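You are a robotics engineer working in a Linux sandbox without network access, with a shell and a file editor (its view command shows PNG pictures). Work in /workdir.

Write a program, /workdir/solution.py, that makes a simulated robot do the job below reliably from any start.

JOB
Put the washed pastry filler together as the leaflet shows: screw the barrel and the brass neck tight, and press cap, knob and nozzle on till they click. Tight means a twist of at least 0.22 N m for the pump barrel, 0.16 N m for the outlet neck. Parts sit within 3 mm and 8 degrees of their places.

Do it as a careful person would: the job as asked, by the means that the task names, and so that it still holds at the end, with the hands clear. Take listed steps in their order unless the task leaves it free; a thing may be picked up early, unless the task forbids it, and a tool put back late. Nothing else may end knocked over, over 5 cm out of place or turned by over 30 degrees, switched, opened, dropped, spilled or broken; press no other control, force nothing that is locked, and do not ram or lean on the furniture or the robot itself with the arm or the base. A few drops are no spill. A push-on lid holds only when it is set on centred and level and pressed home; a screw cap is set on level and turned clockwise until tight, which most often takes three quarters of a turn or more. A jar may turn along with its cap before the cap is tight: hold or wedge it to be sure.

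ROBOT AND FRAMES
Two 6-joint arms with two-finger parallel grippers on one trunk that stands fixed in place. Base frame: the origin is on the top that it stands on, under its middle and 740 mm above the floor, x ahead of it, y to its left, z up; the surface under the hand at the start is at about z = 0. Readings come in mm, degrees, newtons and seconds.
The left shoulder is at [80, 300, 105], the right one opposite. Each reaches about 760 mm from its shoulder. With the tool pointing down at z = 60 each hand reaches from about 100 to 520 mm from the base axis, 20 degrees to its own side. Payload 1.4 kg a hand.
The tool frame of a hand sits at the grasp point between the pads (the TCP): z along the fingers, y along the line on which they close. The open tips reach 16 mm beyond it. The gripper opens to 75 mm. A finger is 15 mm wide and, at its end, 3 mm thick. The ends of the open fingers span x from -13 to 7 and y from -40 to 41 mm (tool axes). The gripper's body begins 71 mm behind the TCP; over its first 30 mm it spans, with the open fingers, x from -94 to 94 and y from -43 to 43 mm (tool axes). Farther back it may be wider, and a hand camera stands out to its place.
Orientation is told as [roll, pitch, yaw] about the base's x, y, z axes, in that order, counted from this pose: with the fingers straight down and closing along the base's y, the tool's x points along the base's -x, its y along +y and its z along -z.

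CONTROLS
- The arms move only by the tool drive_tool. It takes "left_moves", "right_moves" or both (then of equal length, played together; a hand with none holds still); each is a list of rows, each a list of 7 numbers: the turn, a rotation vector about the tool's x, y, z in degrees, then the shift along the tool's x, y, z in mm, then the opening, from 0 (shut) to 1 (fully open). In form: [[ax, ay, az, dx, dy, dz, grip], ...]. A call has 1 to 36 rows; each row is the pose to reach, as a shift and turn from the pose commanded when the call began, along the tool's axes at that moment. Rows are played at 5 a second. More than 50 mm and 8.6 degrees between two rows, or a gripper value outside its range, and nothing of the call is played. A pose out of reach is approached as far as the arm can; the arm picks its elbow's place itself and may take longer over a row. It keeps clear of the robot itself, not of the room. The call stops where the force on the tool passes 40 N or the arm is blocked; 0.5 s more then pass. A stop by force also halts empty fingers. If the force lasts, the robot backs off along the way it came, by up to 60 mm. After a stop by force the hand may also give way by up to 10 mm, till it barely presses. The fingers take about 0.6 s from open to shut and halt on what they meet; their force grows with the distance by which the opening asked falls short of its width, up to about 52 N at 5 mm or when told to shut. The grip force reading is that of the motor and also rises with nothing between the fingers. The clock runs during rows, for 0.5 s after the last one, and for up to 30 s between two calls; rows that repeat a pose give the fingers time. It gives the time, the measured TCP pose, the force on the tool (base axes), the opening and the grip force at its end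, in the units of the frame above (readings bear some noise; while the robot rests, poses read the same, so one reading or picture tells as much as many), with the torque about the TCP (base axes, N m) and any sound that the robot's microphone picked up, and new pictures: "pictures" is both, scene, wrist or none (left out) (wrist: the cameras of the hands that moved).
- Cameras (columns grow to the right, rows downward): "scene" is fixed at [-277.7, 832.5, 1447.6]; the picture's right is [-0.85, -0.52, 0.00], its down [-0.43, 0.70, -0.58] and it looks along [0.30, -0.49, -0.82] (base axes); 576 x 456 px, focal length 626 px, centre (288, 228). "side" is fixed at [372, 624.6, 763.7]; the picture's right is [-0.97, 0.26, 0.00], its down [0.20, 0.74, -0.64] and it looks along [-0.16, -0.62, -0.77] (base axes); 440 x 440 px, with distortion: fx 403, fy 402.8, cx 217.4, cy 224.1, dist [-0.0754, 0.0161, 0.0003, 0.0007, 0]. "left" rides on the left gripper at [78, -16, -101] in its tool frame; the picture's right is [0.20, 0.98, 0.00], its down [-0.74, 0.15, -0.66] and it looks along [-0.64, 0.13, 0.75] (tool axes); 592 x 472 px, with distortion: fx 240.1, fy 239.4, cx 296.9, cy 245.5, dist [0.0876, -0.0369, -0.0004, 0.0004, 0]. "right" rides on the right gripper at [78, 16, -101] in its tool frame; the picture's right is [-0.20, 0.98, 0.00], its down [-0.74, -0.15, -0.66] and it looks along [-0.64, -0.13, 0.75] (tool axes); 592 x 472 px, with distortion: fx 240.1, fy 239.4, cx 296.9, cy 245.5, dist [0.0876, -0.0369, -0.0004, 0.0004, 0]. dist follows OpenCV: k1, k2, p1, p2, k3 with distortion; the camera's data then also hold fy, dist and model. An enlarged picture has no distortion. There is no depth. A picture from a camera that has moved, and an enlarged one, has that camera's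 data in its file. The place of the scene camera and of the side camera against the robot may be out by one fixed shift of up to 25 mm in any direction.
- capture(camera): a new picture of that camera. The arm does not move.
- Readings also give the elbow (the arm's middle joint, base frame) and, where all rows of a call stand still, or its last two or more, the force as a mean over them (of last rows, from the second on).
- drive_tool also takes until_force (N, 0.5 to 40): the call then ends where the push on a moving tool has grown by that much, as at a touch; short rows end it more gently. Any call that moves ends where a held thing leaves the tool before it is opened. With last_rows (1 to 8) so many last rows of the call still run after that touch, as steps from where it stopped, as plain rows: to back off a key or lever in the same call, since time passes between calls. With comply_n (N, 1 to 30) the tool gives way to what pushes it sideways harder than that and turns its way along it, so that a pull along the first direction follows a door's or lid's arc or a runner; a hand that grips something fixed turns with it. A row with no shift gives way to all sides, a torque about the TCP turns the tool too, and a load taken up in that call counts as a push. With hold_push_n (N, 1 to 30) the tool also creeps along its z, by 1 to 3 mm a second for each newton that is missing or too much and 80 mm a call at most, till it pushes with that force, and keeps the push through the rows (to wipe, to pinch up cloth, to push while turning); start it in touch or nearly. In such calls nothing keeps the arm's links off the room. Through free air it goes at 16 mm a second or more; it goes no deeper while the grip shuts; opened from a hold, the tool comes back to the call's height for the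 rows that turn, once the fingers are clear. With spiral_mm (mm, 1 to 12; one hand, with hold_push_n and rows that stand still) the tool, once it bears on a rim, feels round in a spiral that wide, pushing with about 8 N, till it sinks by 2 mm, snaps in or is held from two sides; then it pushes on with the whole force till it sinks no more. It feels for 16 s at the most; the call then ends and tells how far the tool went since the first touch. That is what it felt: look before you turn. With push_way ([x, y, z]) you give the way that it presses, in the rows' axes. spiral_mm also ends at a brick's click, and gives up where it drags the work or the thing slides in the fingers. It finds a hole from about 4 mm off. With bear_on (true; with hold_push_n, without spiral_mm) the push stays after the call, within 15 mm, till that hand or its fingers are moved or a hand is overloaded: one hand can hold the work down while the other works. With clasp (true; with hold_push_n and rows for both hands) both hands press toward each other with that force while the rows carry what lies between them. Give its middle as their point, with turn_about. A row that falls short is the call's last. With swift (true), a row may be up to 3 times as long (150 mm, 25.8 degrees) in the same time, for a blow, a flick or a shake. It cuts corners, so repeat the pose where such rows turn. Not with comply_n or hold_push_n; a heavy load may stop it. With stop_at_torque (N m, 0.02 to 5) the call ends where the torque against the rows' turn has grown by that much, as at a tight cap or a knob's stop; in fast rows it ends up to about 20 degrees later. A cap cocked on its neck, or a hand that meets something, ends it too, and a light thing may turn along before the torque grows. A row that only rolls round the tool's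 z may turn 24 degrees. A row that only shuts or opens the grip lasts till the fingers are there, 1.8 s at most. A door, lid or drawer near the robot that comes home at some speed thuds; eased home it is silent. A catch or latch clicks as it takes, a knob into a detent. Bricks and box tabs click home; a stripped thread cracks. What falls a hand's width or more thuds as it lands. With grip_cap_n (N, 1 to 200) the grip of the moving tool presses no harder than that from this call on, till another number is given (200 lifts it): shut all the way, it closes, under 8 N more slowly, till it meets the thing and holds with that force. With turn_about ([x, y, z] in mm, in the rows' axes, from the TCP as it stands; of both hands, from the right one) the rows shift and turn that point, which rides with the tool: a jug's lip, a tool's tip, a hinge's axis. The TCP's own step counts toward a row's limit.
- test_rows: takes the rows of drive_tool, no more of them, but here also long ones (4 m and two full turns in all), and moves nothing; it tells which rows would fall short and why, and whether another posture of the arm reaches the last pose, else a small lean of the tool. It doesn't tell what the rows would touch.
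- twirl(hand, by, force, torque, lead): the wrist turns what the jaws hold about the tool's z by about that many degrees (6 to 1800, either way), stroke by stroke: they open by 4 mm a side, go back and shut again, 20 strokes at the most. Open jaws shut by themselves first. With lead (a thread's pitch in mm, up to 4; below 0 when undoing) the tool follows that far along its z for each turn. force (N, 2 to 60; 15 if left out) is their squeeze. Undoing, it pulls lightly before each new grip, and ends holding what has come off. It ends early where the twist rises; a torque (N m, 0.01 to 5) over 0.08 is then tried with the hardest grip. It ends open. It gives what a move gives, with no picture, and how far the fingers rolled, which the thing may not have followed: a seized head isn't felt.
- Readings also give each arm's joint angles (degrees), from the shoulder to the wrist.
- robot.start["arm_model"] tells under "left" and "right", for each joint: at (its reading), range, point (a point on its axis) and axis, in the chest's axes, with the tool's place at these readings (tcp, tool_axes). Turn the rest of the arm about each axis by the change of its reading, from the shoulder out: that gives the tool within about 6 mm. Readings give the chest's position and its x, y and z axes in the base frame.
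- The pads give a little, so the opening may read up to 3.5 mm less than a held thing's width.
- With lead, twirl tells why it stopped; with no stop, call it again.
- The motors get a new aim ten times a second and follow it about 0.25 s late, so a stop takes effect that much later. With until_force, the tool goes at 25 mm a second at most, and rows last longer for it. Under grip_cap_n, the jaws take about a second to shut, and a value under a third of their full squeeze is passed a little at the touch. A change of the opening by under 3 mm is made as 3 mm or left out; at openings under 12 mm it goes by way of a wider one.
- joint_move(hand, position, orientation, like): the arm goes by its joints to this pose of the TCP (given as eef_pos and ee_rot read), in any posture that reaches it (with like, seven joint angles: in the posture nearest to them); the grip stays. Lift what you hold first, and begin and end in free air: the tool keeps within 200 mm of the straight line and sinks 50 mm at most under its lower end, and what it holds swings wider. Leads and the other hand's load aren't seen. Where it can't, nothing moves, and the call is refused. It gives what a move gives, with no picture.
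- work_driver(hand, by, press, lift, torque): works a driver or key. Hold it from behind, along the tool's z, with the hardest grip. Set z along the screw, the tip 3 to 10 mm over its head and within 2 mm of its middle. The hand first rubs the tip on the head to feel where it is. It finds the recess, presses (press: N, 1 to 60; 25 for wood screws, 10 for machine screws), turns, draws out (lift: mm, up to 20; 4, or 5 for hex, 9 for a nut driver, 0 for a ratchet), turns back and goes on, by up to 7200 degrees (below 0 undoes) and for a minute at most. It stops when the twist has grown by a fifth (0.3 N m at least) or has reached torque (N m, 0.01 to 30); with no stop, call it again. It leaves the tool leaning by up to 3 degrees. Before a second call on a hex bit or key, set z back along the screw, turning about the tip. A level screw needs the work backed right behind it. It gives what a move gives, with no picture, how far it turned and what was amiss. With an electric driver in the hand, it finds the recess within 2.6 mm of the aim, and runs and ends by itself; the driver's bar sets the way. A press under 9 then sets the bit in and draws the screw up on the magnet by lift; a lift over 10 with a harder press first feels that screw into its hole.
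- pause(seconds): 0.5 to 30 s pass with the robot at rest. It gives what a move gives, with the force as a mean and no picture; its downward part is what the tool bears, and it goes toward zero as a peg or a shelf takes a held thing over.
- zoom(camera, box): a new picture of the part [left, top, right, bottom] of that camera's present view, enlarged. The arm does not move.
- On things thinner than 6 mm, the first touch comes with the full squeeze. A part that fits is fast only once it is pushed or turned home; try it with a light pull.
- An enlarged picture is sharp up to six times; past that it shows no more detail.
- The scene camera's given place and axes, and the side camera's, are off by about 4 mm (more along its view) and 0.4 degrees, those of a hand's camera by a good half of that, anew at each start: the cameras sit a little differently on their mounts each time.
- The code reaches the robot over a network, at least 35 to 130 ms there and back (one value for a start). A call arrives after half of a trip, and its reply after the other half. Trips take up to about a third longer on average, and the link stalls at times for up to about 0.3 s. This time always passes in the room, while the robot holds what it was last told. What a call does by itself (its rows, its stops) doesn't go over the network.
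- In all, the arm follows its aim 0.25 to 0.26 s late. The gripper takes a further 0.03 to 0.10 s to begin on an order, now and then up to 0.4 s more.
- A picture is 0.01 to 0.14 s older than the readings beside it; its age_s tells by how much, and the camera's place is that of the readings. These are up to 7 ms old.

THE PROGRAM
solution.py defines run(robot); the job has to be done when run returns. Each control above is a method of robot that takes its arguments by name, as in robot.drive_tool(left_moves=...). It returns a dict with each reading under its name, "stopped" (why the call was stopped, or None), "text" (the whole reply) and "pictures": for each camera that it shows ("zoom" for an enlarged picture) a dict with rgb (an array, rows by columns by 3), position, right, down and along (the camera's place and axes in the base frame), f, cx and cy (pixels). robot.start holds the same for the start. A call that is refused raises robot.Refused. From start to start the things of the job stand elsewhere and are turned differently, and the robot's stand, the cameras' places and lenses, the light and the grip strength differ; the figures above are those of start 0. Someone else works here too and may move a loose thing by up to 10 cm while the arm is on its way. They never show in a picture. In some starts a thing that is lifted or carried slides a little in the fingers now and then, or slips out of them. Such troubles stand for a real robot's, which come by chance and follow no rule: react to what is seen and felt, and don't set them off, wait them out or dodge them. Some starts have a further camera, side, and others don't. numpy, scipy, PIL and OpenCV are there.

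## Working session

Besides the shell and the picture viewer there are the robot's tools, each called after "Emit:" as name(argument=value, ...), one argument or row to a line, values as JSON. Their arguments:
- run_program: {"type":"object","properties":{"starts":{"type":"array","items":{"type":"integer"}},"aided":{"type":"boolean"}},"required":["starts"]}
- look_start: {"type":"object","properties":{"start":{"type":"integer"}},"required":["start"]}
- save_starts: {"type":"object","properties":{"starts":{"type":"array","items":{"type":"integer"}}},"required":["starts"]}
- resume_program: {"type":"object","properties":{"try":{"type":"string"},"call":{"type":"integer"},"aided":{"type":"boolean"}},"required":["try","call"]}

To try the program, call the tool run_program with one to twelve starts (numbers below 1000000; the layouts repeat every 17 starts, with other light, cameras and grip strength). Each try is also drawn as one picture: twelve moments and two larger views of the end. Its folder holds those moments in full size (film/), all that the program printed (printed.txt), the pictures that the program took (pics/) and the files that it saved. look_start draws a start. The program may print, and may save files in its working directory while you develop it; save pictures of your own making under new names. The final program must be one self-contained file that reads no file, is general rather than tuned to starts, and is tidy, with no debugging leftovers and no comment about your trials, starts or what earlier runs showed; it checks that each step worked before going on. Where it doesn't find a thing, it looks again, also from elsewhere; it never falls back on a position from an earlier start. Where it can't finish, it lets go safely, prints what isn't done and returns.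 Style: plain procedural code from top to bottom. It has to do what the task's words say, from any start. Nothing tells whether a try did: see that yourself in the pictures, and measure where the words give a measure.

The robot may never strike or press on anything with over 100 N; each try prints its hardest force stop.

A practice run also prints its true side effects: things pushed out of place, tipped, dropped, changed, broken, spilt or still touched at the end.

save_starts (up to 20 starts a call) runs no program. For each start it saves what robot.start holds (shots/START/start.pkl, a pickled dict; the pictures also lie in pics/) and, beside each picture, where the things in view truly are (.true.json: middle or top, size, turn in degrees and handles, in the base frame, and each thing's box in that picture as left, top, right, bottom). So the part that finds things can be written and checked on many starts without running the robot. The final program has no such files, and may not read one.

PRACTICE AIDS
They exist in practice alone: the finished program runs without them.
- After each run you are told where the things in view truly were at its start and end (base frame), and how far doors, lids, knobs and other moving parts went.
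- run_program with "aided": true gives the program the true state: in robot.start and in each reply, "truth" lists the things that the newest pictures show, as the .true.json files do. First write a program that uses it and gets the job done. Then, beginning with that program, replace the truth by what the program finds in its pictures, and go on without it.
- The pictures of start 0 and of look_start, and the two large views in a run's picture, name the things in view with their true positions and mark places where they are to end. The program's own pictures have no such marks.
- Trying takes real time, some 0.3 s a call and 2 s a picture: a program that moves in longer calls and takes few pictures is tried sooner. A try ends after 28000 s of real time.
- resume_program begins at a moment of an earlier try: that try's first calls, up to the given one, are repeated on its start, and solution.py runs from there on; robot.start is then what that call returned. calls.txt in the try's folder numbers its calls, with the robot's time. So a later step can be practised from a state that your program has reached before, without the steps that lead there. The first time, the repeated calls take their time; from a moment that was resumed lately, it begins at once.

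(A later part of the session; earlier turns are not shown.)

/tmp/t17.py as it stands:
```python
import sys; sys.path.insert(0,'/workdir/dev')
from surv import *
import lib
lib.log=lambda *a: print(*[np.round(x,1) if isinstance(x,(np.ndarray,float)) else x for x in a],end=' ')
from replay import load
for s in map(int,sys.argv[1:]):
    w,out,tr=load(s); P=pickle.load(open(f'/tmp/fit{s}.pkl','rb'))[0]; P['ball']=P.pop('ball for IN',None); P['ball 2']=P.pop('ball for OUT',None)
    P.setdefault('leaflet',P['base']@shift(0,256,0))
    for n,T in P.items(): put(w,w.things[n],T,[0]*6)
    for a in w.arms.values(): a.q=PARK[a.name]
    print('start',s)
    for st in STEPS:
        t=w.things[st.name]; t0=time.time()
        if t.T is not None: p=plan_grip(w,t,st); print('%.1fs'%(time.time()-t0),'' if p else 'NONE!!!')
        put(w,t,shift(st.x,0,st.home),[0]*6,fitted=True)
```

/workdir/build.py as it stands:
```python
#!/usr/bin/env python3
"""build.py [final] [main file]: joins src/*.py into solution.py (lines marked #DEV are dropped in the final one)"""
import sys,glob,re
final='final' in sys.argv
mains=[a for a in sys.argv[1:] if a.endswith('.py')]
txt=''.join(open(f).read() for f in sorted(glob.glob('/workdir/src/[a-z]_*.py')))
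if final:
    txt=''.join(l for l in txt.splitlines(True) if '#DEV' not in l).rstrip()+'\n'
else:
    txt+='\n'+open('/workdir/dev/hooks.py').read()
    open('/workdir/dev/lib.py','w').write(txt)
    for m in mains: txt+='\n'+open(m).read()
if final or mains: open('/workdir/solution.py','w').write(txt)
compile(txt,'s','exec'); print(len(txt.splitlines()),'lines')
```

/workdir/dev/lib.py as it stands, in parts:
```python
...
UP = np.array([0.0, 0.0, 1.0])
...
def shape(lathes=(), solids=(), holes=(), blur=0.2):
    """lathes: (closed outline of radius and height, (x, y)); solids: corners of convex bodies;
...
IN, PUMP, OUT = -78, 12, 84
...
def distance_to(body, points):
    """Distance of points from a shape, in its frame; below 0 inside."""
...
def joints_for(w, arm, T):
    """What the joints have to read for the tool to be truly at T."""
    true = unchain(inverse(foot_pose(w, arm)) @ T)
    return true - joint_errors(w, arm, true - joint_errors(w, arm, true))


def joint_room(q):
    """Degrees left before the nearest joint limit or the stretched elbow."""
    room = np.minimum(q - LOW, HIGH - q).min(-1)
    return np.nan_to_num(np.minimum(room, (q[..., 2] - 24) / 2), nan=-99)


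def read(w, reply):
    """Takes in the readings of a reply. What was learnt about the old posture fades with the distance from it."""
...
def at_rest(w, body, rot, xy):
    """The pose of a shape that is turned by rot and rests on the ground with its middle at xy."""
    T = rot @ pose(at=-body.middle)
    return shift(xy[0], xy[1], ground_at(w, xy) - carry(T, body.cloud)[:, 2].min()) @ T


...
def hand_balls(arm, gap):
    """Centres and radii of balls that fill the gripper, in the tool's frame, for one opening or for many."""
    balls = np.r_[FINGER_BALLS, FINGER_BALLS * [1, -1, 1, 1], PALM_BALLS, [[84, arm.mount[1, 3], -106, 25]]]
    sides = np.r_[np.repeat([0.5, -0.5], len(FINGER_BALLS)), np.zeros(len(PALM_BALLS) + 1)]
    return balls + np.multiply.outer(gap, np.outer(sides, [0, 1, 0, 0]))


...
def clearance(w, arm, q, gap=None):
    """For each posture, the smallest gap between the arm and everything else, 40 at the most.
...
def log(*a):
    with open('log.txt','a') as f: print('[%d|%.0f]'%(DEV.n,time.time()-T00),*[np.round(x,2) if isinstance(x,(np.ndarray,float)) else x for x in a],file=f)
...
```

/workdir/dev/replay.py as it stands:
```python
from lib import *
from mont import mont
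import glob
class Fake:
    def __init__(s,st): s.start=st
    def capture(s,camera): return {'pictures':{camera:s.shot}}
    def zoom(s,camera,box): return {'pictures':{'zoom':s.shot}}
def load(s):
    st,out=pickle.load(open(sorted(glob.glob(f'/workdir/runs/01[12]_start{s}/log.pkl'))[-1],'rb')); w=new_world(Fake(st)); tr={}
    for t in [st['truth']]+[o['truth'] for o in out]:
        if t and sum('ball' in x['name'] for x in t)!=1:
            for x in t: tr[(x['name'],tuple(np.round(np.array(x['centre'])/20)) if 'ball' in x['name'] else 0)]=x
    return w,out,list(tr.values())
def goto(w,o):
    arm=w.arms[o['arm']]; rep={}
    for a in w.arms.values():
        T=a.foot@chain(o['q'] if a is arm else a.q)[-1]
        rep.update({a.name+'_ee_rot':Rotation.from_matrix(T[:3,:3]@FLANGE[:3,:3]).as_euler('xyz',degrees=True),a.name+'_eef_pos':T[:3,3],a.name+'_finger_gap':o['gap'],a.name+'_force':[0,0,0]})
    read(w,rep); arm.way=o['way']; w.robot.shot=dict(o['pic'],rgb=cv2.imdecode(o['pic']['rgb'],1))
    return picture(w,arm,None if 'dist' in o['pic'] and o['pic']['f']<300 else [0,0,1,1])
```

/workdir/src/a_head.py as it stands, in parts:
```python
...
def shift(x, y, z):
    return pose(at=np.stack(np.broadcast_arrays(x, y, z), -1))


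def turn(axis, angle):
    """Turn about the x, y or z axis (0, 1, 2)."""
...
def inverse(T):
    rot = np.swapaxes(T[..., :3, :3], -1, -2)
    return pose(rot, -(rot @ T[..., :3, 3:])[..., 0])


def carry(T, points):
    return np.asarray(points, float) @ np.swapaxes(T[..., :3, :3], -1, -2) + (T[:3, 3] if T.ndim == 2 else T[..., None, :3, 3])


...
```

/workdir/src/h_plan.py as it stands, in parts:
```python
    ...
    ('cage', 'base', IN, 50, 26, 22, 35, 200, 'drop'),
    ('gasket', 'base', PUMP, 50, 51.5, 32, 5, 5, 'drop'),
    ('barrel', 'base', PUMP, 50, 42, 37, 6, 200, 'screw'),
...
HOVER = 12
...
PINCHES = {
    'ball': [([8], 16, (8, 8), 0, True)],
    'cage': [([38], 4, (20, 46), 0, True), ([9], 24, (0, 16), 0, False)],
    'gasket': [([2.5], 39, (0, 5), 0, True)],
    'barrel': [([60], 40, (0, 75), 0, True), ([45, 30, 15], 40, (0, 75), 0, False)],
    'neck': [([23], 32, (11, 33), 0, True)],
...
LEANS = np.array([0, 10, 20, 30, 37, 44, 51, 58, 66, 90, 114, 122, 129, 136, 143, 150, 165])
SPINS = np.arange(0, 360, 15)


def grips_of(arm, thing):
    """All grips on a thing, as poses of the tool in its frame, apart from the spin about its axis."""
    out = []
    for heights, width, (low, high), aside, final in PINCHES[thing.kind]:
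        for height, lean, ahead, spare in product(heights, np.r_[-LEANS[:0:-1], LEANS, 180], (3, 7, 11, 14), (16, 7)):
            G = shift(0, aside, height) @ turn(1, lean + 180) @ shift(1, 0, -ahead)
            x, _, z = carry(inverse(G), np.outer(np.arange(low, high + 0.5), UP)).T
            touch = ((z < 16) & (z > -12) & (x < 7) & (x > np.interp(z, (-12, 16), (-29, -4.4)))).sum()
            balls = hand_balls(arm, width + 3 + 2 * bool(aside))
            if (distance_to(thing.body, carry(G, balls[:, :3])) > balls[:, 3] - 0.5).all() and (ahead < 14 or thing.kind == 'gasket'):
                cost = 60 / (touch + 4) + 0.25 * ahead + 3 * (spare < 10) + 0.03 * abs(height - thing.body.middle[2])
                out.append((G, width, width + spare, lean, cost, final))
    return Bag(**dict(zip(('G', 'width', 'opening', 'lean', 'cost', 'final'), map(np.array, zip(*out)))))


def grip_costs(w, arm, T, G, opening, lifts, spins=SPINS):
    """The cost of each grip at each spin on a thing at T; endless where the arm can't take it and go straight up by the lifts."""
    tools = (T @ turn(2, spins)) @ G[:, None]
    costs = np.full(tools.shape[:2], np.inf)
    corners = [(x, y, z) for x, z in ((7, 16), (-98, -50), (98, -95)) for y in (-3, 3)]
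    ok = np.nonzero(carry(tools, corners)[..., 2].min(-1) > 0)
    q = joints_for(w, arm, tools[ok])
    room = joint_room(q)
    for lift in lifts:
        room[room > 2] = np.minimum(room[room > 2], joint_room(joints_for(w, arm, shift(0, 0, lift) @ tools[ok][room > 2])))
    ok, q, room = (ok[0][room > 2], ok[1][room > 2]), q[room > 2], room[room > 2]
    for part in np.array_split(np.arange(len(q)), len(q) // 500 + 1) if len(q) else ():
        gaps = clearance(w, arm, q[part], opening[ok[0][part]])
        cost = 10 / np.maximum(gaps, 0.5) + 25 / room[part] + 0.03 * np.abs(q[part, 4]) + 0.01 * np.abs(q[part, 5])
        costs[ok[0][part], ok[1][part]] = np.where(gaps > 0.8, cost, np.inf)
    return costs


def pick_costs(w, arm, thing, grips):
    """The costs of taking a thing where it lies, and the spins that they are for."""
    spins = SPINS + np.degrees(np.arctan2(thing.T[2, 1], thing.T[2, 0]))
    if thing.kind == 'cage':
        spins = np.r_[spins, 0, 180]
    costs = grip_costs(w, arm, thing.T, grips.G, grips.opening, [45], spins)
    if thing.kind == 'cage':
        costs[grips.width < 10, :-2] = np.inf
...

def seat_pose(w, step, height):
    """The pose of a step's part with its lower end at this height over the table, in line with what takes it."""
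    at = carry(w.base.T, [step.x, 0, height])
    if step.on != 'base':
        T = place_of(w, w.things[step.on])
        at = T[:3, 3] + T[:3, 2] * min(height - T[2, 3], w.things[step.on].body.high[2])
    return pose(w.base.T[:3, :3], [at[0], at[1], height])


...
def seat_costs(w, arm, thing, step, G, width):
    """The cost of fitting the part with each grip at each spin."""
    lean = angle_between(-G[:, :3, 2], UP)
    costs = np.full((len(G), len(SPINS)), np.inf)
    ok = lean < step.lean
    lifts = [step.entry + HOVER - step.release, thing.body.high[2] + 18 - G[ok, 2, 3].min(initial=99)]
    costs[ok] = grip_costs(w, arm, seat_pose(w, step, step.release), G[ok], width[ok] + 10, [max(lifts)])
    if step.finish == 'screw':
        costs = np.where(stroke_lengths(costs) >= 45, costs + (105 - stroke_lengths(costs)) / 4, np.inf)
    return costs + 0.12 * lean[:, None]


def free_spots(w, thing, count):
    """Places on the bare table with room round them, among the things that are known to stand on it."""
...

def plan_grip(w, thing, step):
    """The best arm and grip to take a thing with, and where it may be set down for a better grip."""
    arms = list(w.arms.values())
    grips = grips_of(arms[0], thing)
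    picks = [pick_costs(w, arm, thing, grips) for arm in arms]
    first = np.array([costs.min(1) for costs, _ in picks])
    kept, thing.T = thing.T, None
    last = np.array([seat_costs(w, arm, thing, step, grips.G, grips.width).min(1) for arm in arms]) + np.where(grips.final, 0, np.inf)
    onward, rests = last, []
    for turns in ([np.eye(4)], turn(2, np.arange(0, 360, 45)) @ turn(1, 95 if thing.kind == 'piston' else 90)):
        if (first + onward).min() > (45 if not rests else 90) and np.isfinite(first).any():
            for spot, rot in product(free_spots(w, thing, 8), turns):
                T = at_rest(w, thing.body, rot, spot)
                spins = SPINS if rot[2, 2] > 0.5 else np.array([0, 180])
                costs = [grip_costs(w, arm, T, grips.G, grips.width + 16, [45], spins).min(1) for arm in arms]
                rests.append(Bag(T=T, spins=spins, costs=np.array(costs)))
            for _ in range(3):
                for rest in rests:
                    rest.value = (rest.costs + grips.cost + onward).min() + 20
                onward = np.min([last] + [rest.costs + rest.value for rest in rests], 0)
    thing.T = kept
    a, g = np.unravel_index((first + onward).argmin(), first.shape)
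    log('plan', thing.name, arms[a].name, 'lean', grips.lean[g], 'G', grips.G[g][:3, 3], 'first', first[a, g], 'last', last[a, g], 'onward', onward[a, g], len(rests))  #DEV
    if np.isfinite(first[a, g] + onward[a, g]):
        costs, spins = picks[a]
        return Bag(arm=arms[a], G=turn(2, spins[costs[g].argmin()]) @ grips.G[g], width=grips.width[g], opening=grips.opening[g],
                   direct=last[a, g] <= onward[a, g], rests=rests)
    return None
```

```bash
cd /workdir; python3 - <<'E'
p='/workdir/src/h_plan.py'; s=open(p).read()
s=s.replace("'gasket': [([2.5], 39, (0, 5), 0, True)]","'gasket': [([2.5, 3.4], 39, (0, 5), 0, True)]").replace("('gasket', 'base', PUMP, 50, 51.5, 32, 5, 5, 'drop')","('gasket', 'base', PUMP, 50, 51.5, 32, 25, 5, 'drop')")
a=s.index("def grips_of"); b=s.index("def seat_pose")
s=s[:a]+'''def grips_of(arm, thing):
    """All grips on a thing, as poses of the tool in its frame, apart from the spin about its axis."""
    out = []
    for heights, width, (low, high), aside, final in PINCHES[thing.kind]:
        for height, lean, ahead in product(heights, np.r_[-LEANS[:0:-1], LEANS, 180], (14,) if thing.kind == 'gasket' else (3, 7, 11)):
            G = shift(0, aside, height) @ turn(1, lean + 180) @ shift(1, 0, -ahead)
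            x, _, z = carry(inverse(G), np.outer(np.arange(low, high + 0.5), UP)).T
            touch = ((z < 16) & (z > -12) & (x < 7) & (x > np.interp(z, (-12, 16), (-29, -4.4)))).sum()
            balls = hand_balls(arm, width + 3 + 2 * bool(aside))
            if (distance_to(thing.body, carry(G, balls[:, :3])) > balls[:, 3] - 0.5).all():
                out.append((G, width, lean, 60 / (touch + 4) + 0.25 * ahead + 0.03 * abs(height - thing.body.middle[2]), final))
    return Bag(**dict(zip(('G', 'width', 'lean', 'cost', 'final'), map(np.array, zip(*out)))))


def grip_costs(w, arm, T, G, opening, lift, spins=SPINS):
    """The cost of each grip at each spin on a thing at T; endless where the arm can't take it and go straight up by the lift."""
    tools = (T @ turn(2, spins)) @ G[:, None]
    costs = np.full(tools.shape[:2], np.inf)
    corners = [(x, y, z) for x, z in ((7, 16), (-98, -50), (98, -95)) for y in (-3, 3)]
    g, s = np.nonzero(carry(tools, corners)[..., 2].min(-1) > 0)
    q = joints_for(w, arm, tools[g, s])
    ok = joint_room(q) > 2
    g, s, q = g[ok], s[ok], q[ok]
    room = np.minimum(joint_room(q), joint_room(joints_for(w, arm, shift(0, 0, np.broadcast_to(lift, len(G))[g]) @ tools[g, s])) + 1)
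    ok = np.nonzero(room > 2)[0]
    for part in np.array_split(ok, len(ok) // 500 + 1) if len(ok) else ():
        gaps = clearance(w, arm, q[part], opening[g[part]])
        cost = 10 / np.maximum(gaps, 0.5) + 25 / room[part] + 0.03 * np.abs(q[part, 4]) + 0.01 * np.abs(q[part, 5])
        costs[g[part], s[part]] = np.where(gaps > 0.8, cost, np.inf)
    return costs


def pick_costs(w, arm, thing, grips):
    """The costs of taking a thing where it lies, by how far the fingers open, grip and spin, and those spins."""
    spins = np.r_[SPINS + np.degrees(np.arctan2(thing.T[2, 1], thing.T[2, 0])), 0, 180]
    costs = np.array([grip_costs(w, arm, thing.T, grips.G, grips.width + spare, 45, spins) + 30 / spare for spare in SPARES])
    if thing.kind == 'cage':
        costs[:, grips.width < 10, :-2] = np.inf
    return costs + grips.cost[:, None] + 25 * np.abs((thing.T @ turn(2, spins))[:, 2, 1]), spins


def rest_costs(w, arm, rest, G, width):
    """The costs of setting a thing down, by how far it leans as it is let go, grip and spin."""
    return np.array([grip_costs(w, arm, shift(0, 0, abs(slant) / 6) @ rest.T, G @ turn(1, slant), width + 14, 45, rest.spins) + abs(slant)
                     for slant in SLANTS])


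'''+s[b:]
s=s.replace("SPINS = np.arange(0, 360, 15)\n","SPINS = np.arange(0, 360, 15)\nSPARES = (17, 7)\nSLANTS = (0, -12, 12)\n")
s=s.replace('''    lifts = [step.entry + HOVER - step.release, thing.body.high[2] + 18 - G[ok, 2, 3].min(initial=99)]
    costs[ok] = grip_costs(w, arm, seat_pose(w, step, step.release), G[ok], width[ok] + 10, [max(lifts)])
''','''    lift = np.maximum(step.entry + HOVER - step.release, thing.body.high[2] + 18 - G[ok, 2, 3])
    costs[ok] = grip_costs(w, arm, seat_pose(w, step, step.release), G[ok], width[ok] + 10, lift)
''')
a=s.index("def plan_grip")
s=s[:a]+'''def plan_grip(w, thing, step):
    """The best arm and grip to take a thing with, and where it may be set down for a better grip."""
    arms = list(w.arms.values())
    grips = grips_of(arms[0], thing)
    picks = [pick_costs(w, arm, thing, grips) for arm in arms]
    first = np.array([costs.min((0, 2)) for costs, _ in picks])
    kept, thing.T = thing.T, None
    last = np.array([seat_costs(w, arm, thing, step, grips.G, grips.width).min(1) for arm in arms]) + np.where(grips.final, 0, np.inf)
    onward, rests = last, []
    for turns, enough in (([np.eye(4)], 45), (turn(2, np.arange(0, 360, 45)) @ turn(1, 95 if thing.kind == 'piston' else 90), 85)):
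        if (first + onward).min() > enough and np.isfinite(first).any():
            for spot, rot in product(free_spots(w, thing, 8 if len(turns) == 1 else 5), turns):
                rests.append(Bag(T=at_rest(w, thing.body, rot, spot), spins=SPINS if len(turns) == 1 else np.array([0, 180])))
                rests[-1].costs = np.array([rest_costs(w, arm, rests[-1], grips.G, grips.width).min(2) for arm in arms])
            for _ in range(3):
                for rest in rests:
                    rest.value = (rest.costs[:, 0] + grips.cost + onward).min() + 20
                onward = np.min([last] + [rest.costs.min(1) + rest.value for rest in rests], 0)
    thing.T = kept
    a, g = np.unravel_index((first + onward).argmin(), first.shape)
    log('plan', thing.name, arms[a].name, 'lean', grips.lean[g], 'G', grips.G[g][:3, 3], 'first', first[a, g], 'last', last[a, g], 'onward', onward[a, g], len(rests))  #DEV
    if not np.isfinite(first[a, g] + onward[a, g]):
        return None
    costs, spins = picks[a]
    spare, spin = np.unravel_index(costs[:, g].argmin(), costs[:, g].shape)
    return Bag(arm=arms[a], G=turn(2, spins[spin]) @ grips.G[g], width=grips.width[g], opening=grips.width[g] + SPARES[spare],
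               direct=last[a, g] <= onward[a, g], rests=rests)


'''
open(p,'w').write(s)
E
python3 build.py; export OMP_NUM_THREADS=1 OPENBLAS_NUM_THREADS=1; (python3 /tmp/t17.py 0 1 2 3 5 6 7 > /tmp/o1 2>&1 &  python3 /tmp/t17.py 8 9 10 11 12 13 > /tmp/o2 2>&1; wait); cat /tmp/o1 /tmp/o2 | grep -v ' 0 [0-9.]*s' | cut -c6-
```

```text
1279 lines
 0
barrel left lean -165 G [-0.8  0.  53. ] first inf last inf onward inf 46 7.7s NONE!!!
neck right lean -90 G [-11.   0.  22.] first 16.0 last inf onward 76.8 48 2.8s 
knob right lean -150 G [-4.6  0.   3. ] first 12.0 last inf onward 54.0 48 2.5s 
nozzle right lean -90 G [-11.   0.  11.] first 23.1 last inf onward 43.8 48 4.4s 
 1
barrel left lean 90 G [11.  0. 31.] first 19.6 last inf onward 60.3 48 8.3s 
neck left lean 90 G [ 7.  0. 24.] first 9.7 last inf onward 75.1 48 2.7s 
 2
cage left lean -90 G [-11.   0.   8.] first 11.5 last inf onward 68.6 48 3.7s 
barrel right lean -114 G [-2.3  0.  57.9] first 7.6 last inf onward 62.3 47 7.6s 
neck right lean -90 G [-7.  0. 22.] first 9.1 last inf onward 75.5 48 2.7s 
piston right lean 90 G [ 11.   0. 103.] first 18.3 last inf onward 48.7 6 4.4s 
nozzle right lean -114 G [-9.6  0.   6.6] first 24.3 last inf onward 45.8 48 4.4s 
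 3
barrel left lean -165 G [-0.8  0.  53. ] first inf last inf onward inf 45 7.2s NONE!!!
neck right lean -58 G [-6.5  0.  25.9] first 10.3 last inf onward 46.0 8 1.7s 
 5
barrel right lean -44 G [-2.8  0.  46.5] first 6.4 last inf onward 29.1 8 5.6s 
neck left lean -90 G [-11.   0.  22.] first 18.3 last inf onward 76.5 48 2.6s 
 6
neck right lean 37 G [ 3.4  0.  29.2] first 13.8 last inf onward 34.7 8 1.8s 
knob right lean -150 G [-4.6  0.   3. ] first 12.4 last inf onward 54.6 48 2.6s 
 7
barrel right lean -114 G [-2.3  0.  42.9] first 8.3 last inf onward 74.3 47 8.1s 
neck right lean 51 G [ 7.9  0.  30.7] first 11.9 last inf onward 53.5 8 1.7s 
nozzle right lean 90 G [11.  0. 13.] first 26.4 last inf onward 43.6 48 4.4s 
 8
barrel left lean -165 G [-0.8  0.  53. ] first inf last inf onward inf 36 6.6s NONE!!!
neck right lean 51 G [ 7.9  0.  30.7] first 21.7 last inf onward 48.8 8 1.9s 
knob right lean -150 G [-4.6  0.   3. ] first 12.3 last inf onward 53.9 48 2.6s 
 9
barrel right lean -58 G [-9.9  0.  65. ] first 20.7 last inf onward 47.6 6 5.7s 
neck right lean 51 G [ 7.9  0.  30.7] first 11.3 last inf onward 47.0 8 1.9s 
piston left lean 58 G [ 8.8  0.  71.7] first 19.6 last inf onward 35.3 5 3.8s 
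nozzle right lean -114 G [-9.6  0.   6.6] first 14.6 last inf onward 45.9 48 4.9s 
 10
cage left lean 90 G [11.  0. 10.] first 11.9 last inf onward 68.4 48 3.7s 
barrel right lean -44 G [-2.8  0.  46.5] first 6.2 last inf onward 29.9 8 6.1s 
neck right lean 44 G [ 6.9  0.  31.6] first 10.6 last inf onward 49.8 8 1.8s 
nozzle right lean 90 G [11.  0. 13.] first 12.8 last inf onward 44.0 48 4.4s 
 11
cage left lean -90 G [-11.   0.   8.] first 11.6 last inf onward 68.2 48 3.7s 
barrel left lean -165 G [-0.8  0.  53. ] first inf last inf onward inf 45 6.9s NONE!!!
neck right lean -90 G [-11.   0.  22.] first 12.3 last inf onward 76.8 48 2.7s 
nozzle right lean -114 G [-9.6  0.  10.6] first 11.4 last inf onward 45.4 48 4.4s 
 12
barrel left lean 44 G [ 1.4  0.  47.9] first 8.8 last inf onward 31.9 8 5.6s 
neck left lean 44 G [ 6.9  0.  31.6] first 12.4 last inf onward 44.8 8 1.5s 
piston right lean -129 G [-7.9  0.  -0.7] first 14.4 last inf onward 68.2 46 4.8s 
 13
barrel right lean 51 G [ 7.9  0.  67.7] first 11.7 last inf onward 42.9 8 4.8s 
nozzle right lean -129 G [-7.9  0.   4.3] first 16.6 last inf onward 47.0 48 3.4s 
```

```bash
cd /workdir; ls; wc -l src/* dev/*.py; cat build.py
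```

```text
build.py
dev
exp
pics
runs
shots
solution.py
src
start0
    76 src/a_head.py
   166 src/b_shapes.py
   128 src/c_arm.py
   359 src/d_see.py
   111 src/e_room.py
    96 src/f_move.py
   118 src/g_survey.py
   166 src/h_plan.py
    58 dev/ba.py
    21 dev/cam.py
    38 dev/geo.py
    37 dev/geofit.py
    58 dev/hooks.py
    42 dev/kin.py
  1279 dev/lib.py
    24 dev/models.py
    14 dev/mont.py
    24 dev/mv.py
    20 dev/replay.py
    20 dev/surv.py
   149 dev/vis.py
  3004 total
#!/usr/bin/env python3
"""build.py [final] [main file]: joins src/*.py into solution.py (lines marked #DEV are dropped in the final one)"""
import sys,glob,re
final='final' in sys.argv
mains=[a for a in sys.argv[1:] if a.endswith('.py')]
txt=''.join(open(f).read() for f in sorted(glob.glob('/workdir/src/[a-z]_*.py')))
if final:
    txt=''.join(l for l in txt.splitlines(True) if '#DEV' not in l).rstrip()+'\n'
else:
    txt+='\n'+open('/workdir/dev/hooks.py').read()
    open('/workdir/dev/lib.py','w').write(txt)
    for m in mains: txt+='\n'+open(m).read()
if final or mains: open('/workdir/solution.py','w').write(txt)
compile(txt,'s','exec'); print(len(txt.splitlines()),'lines')
```

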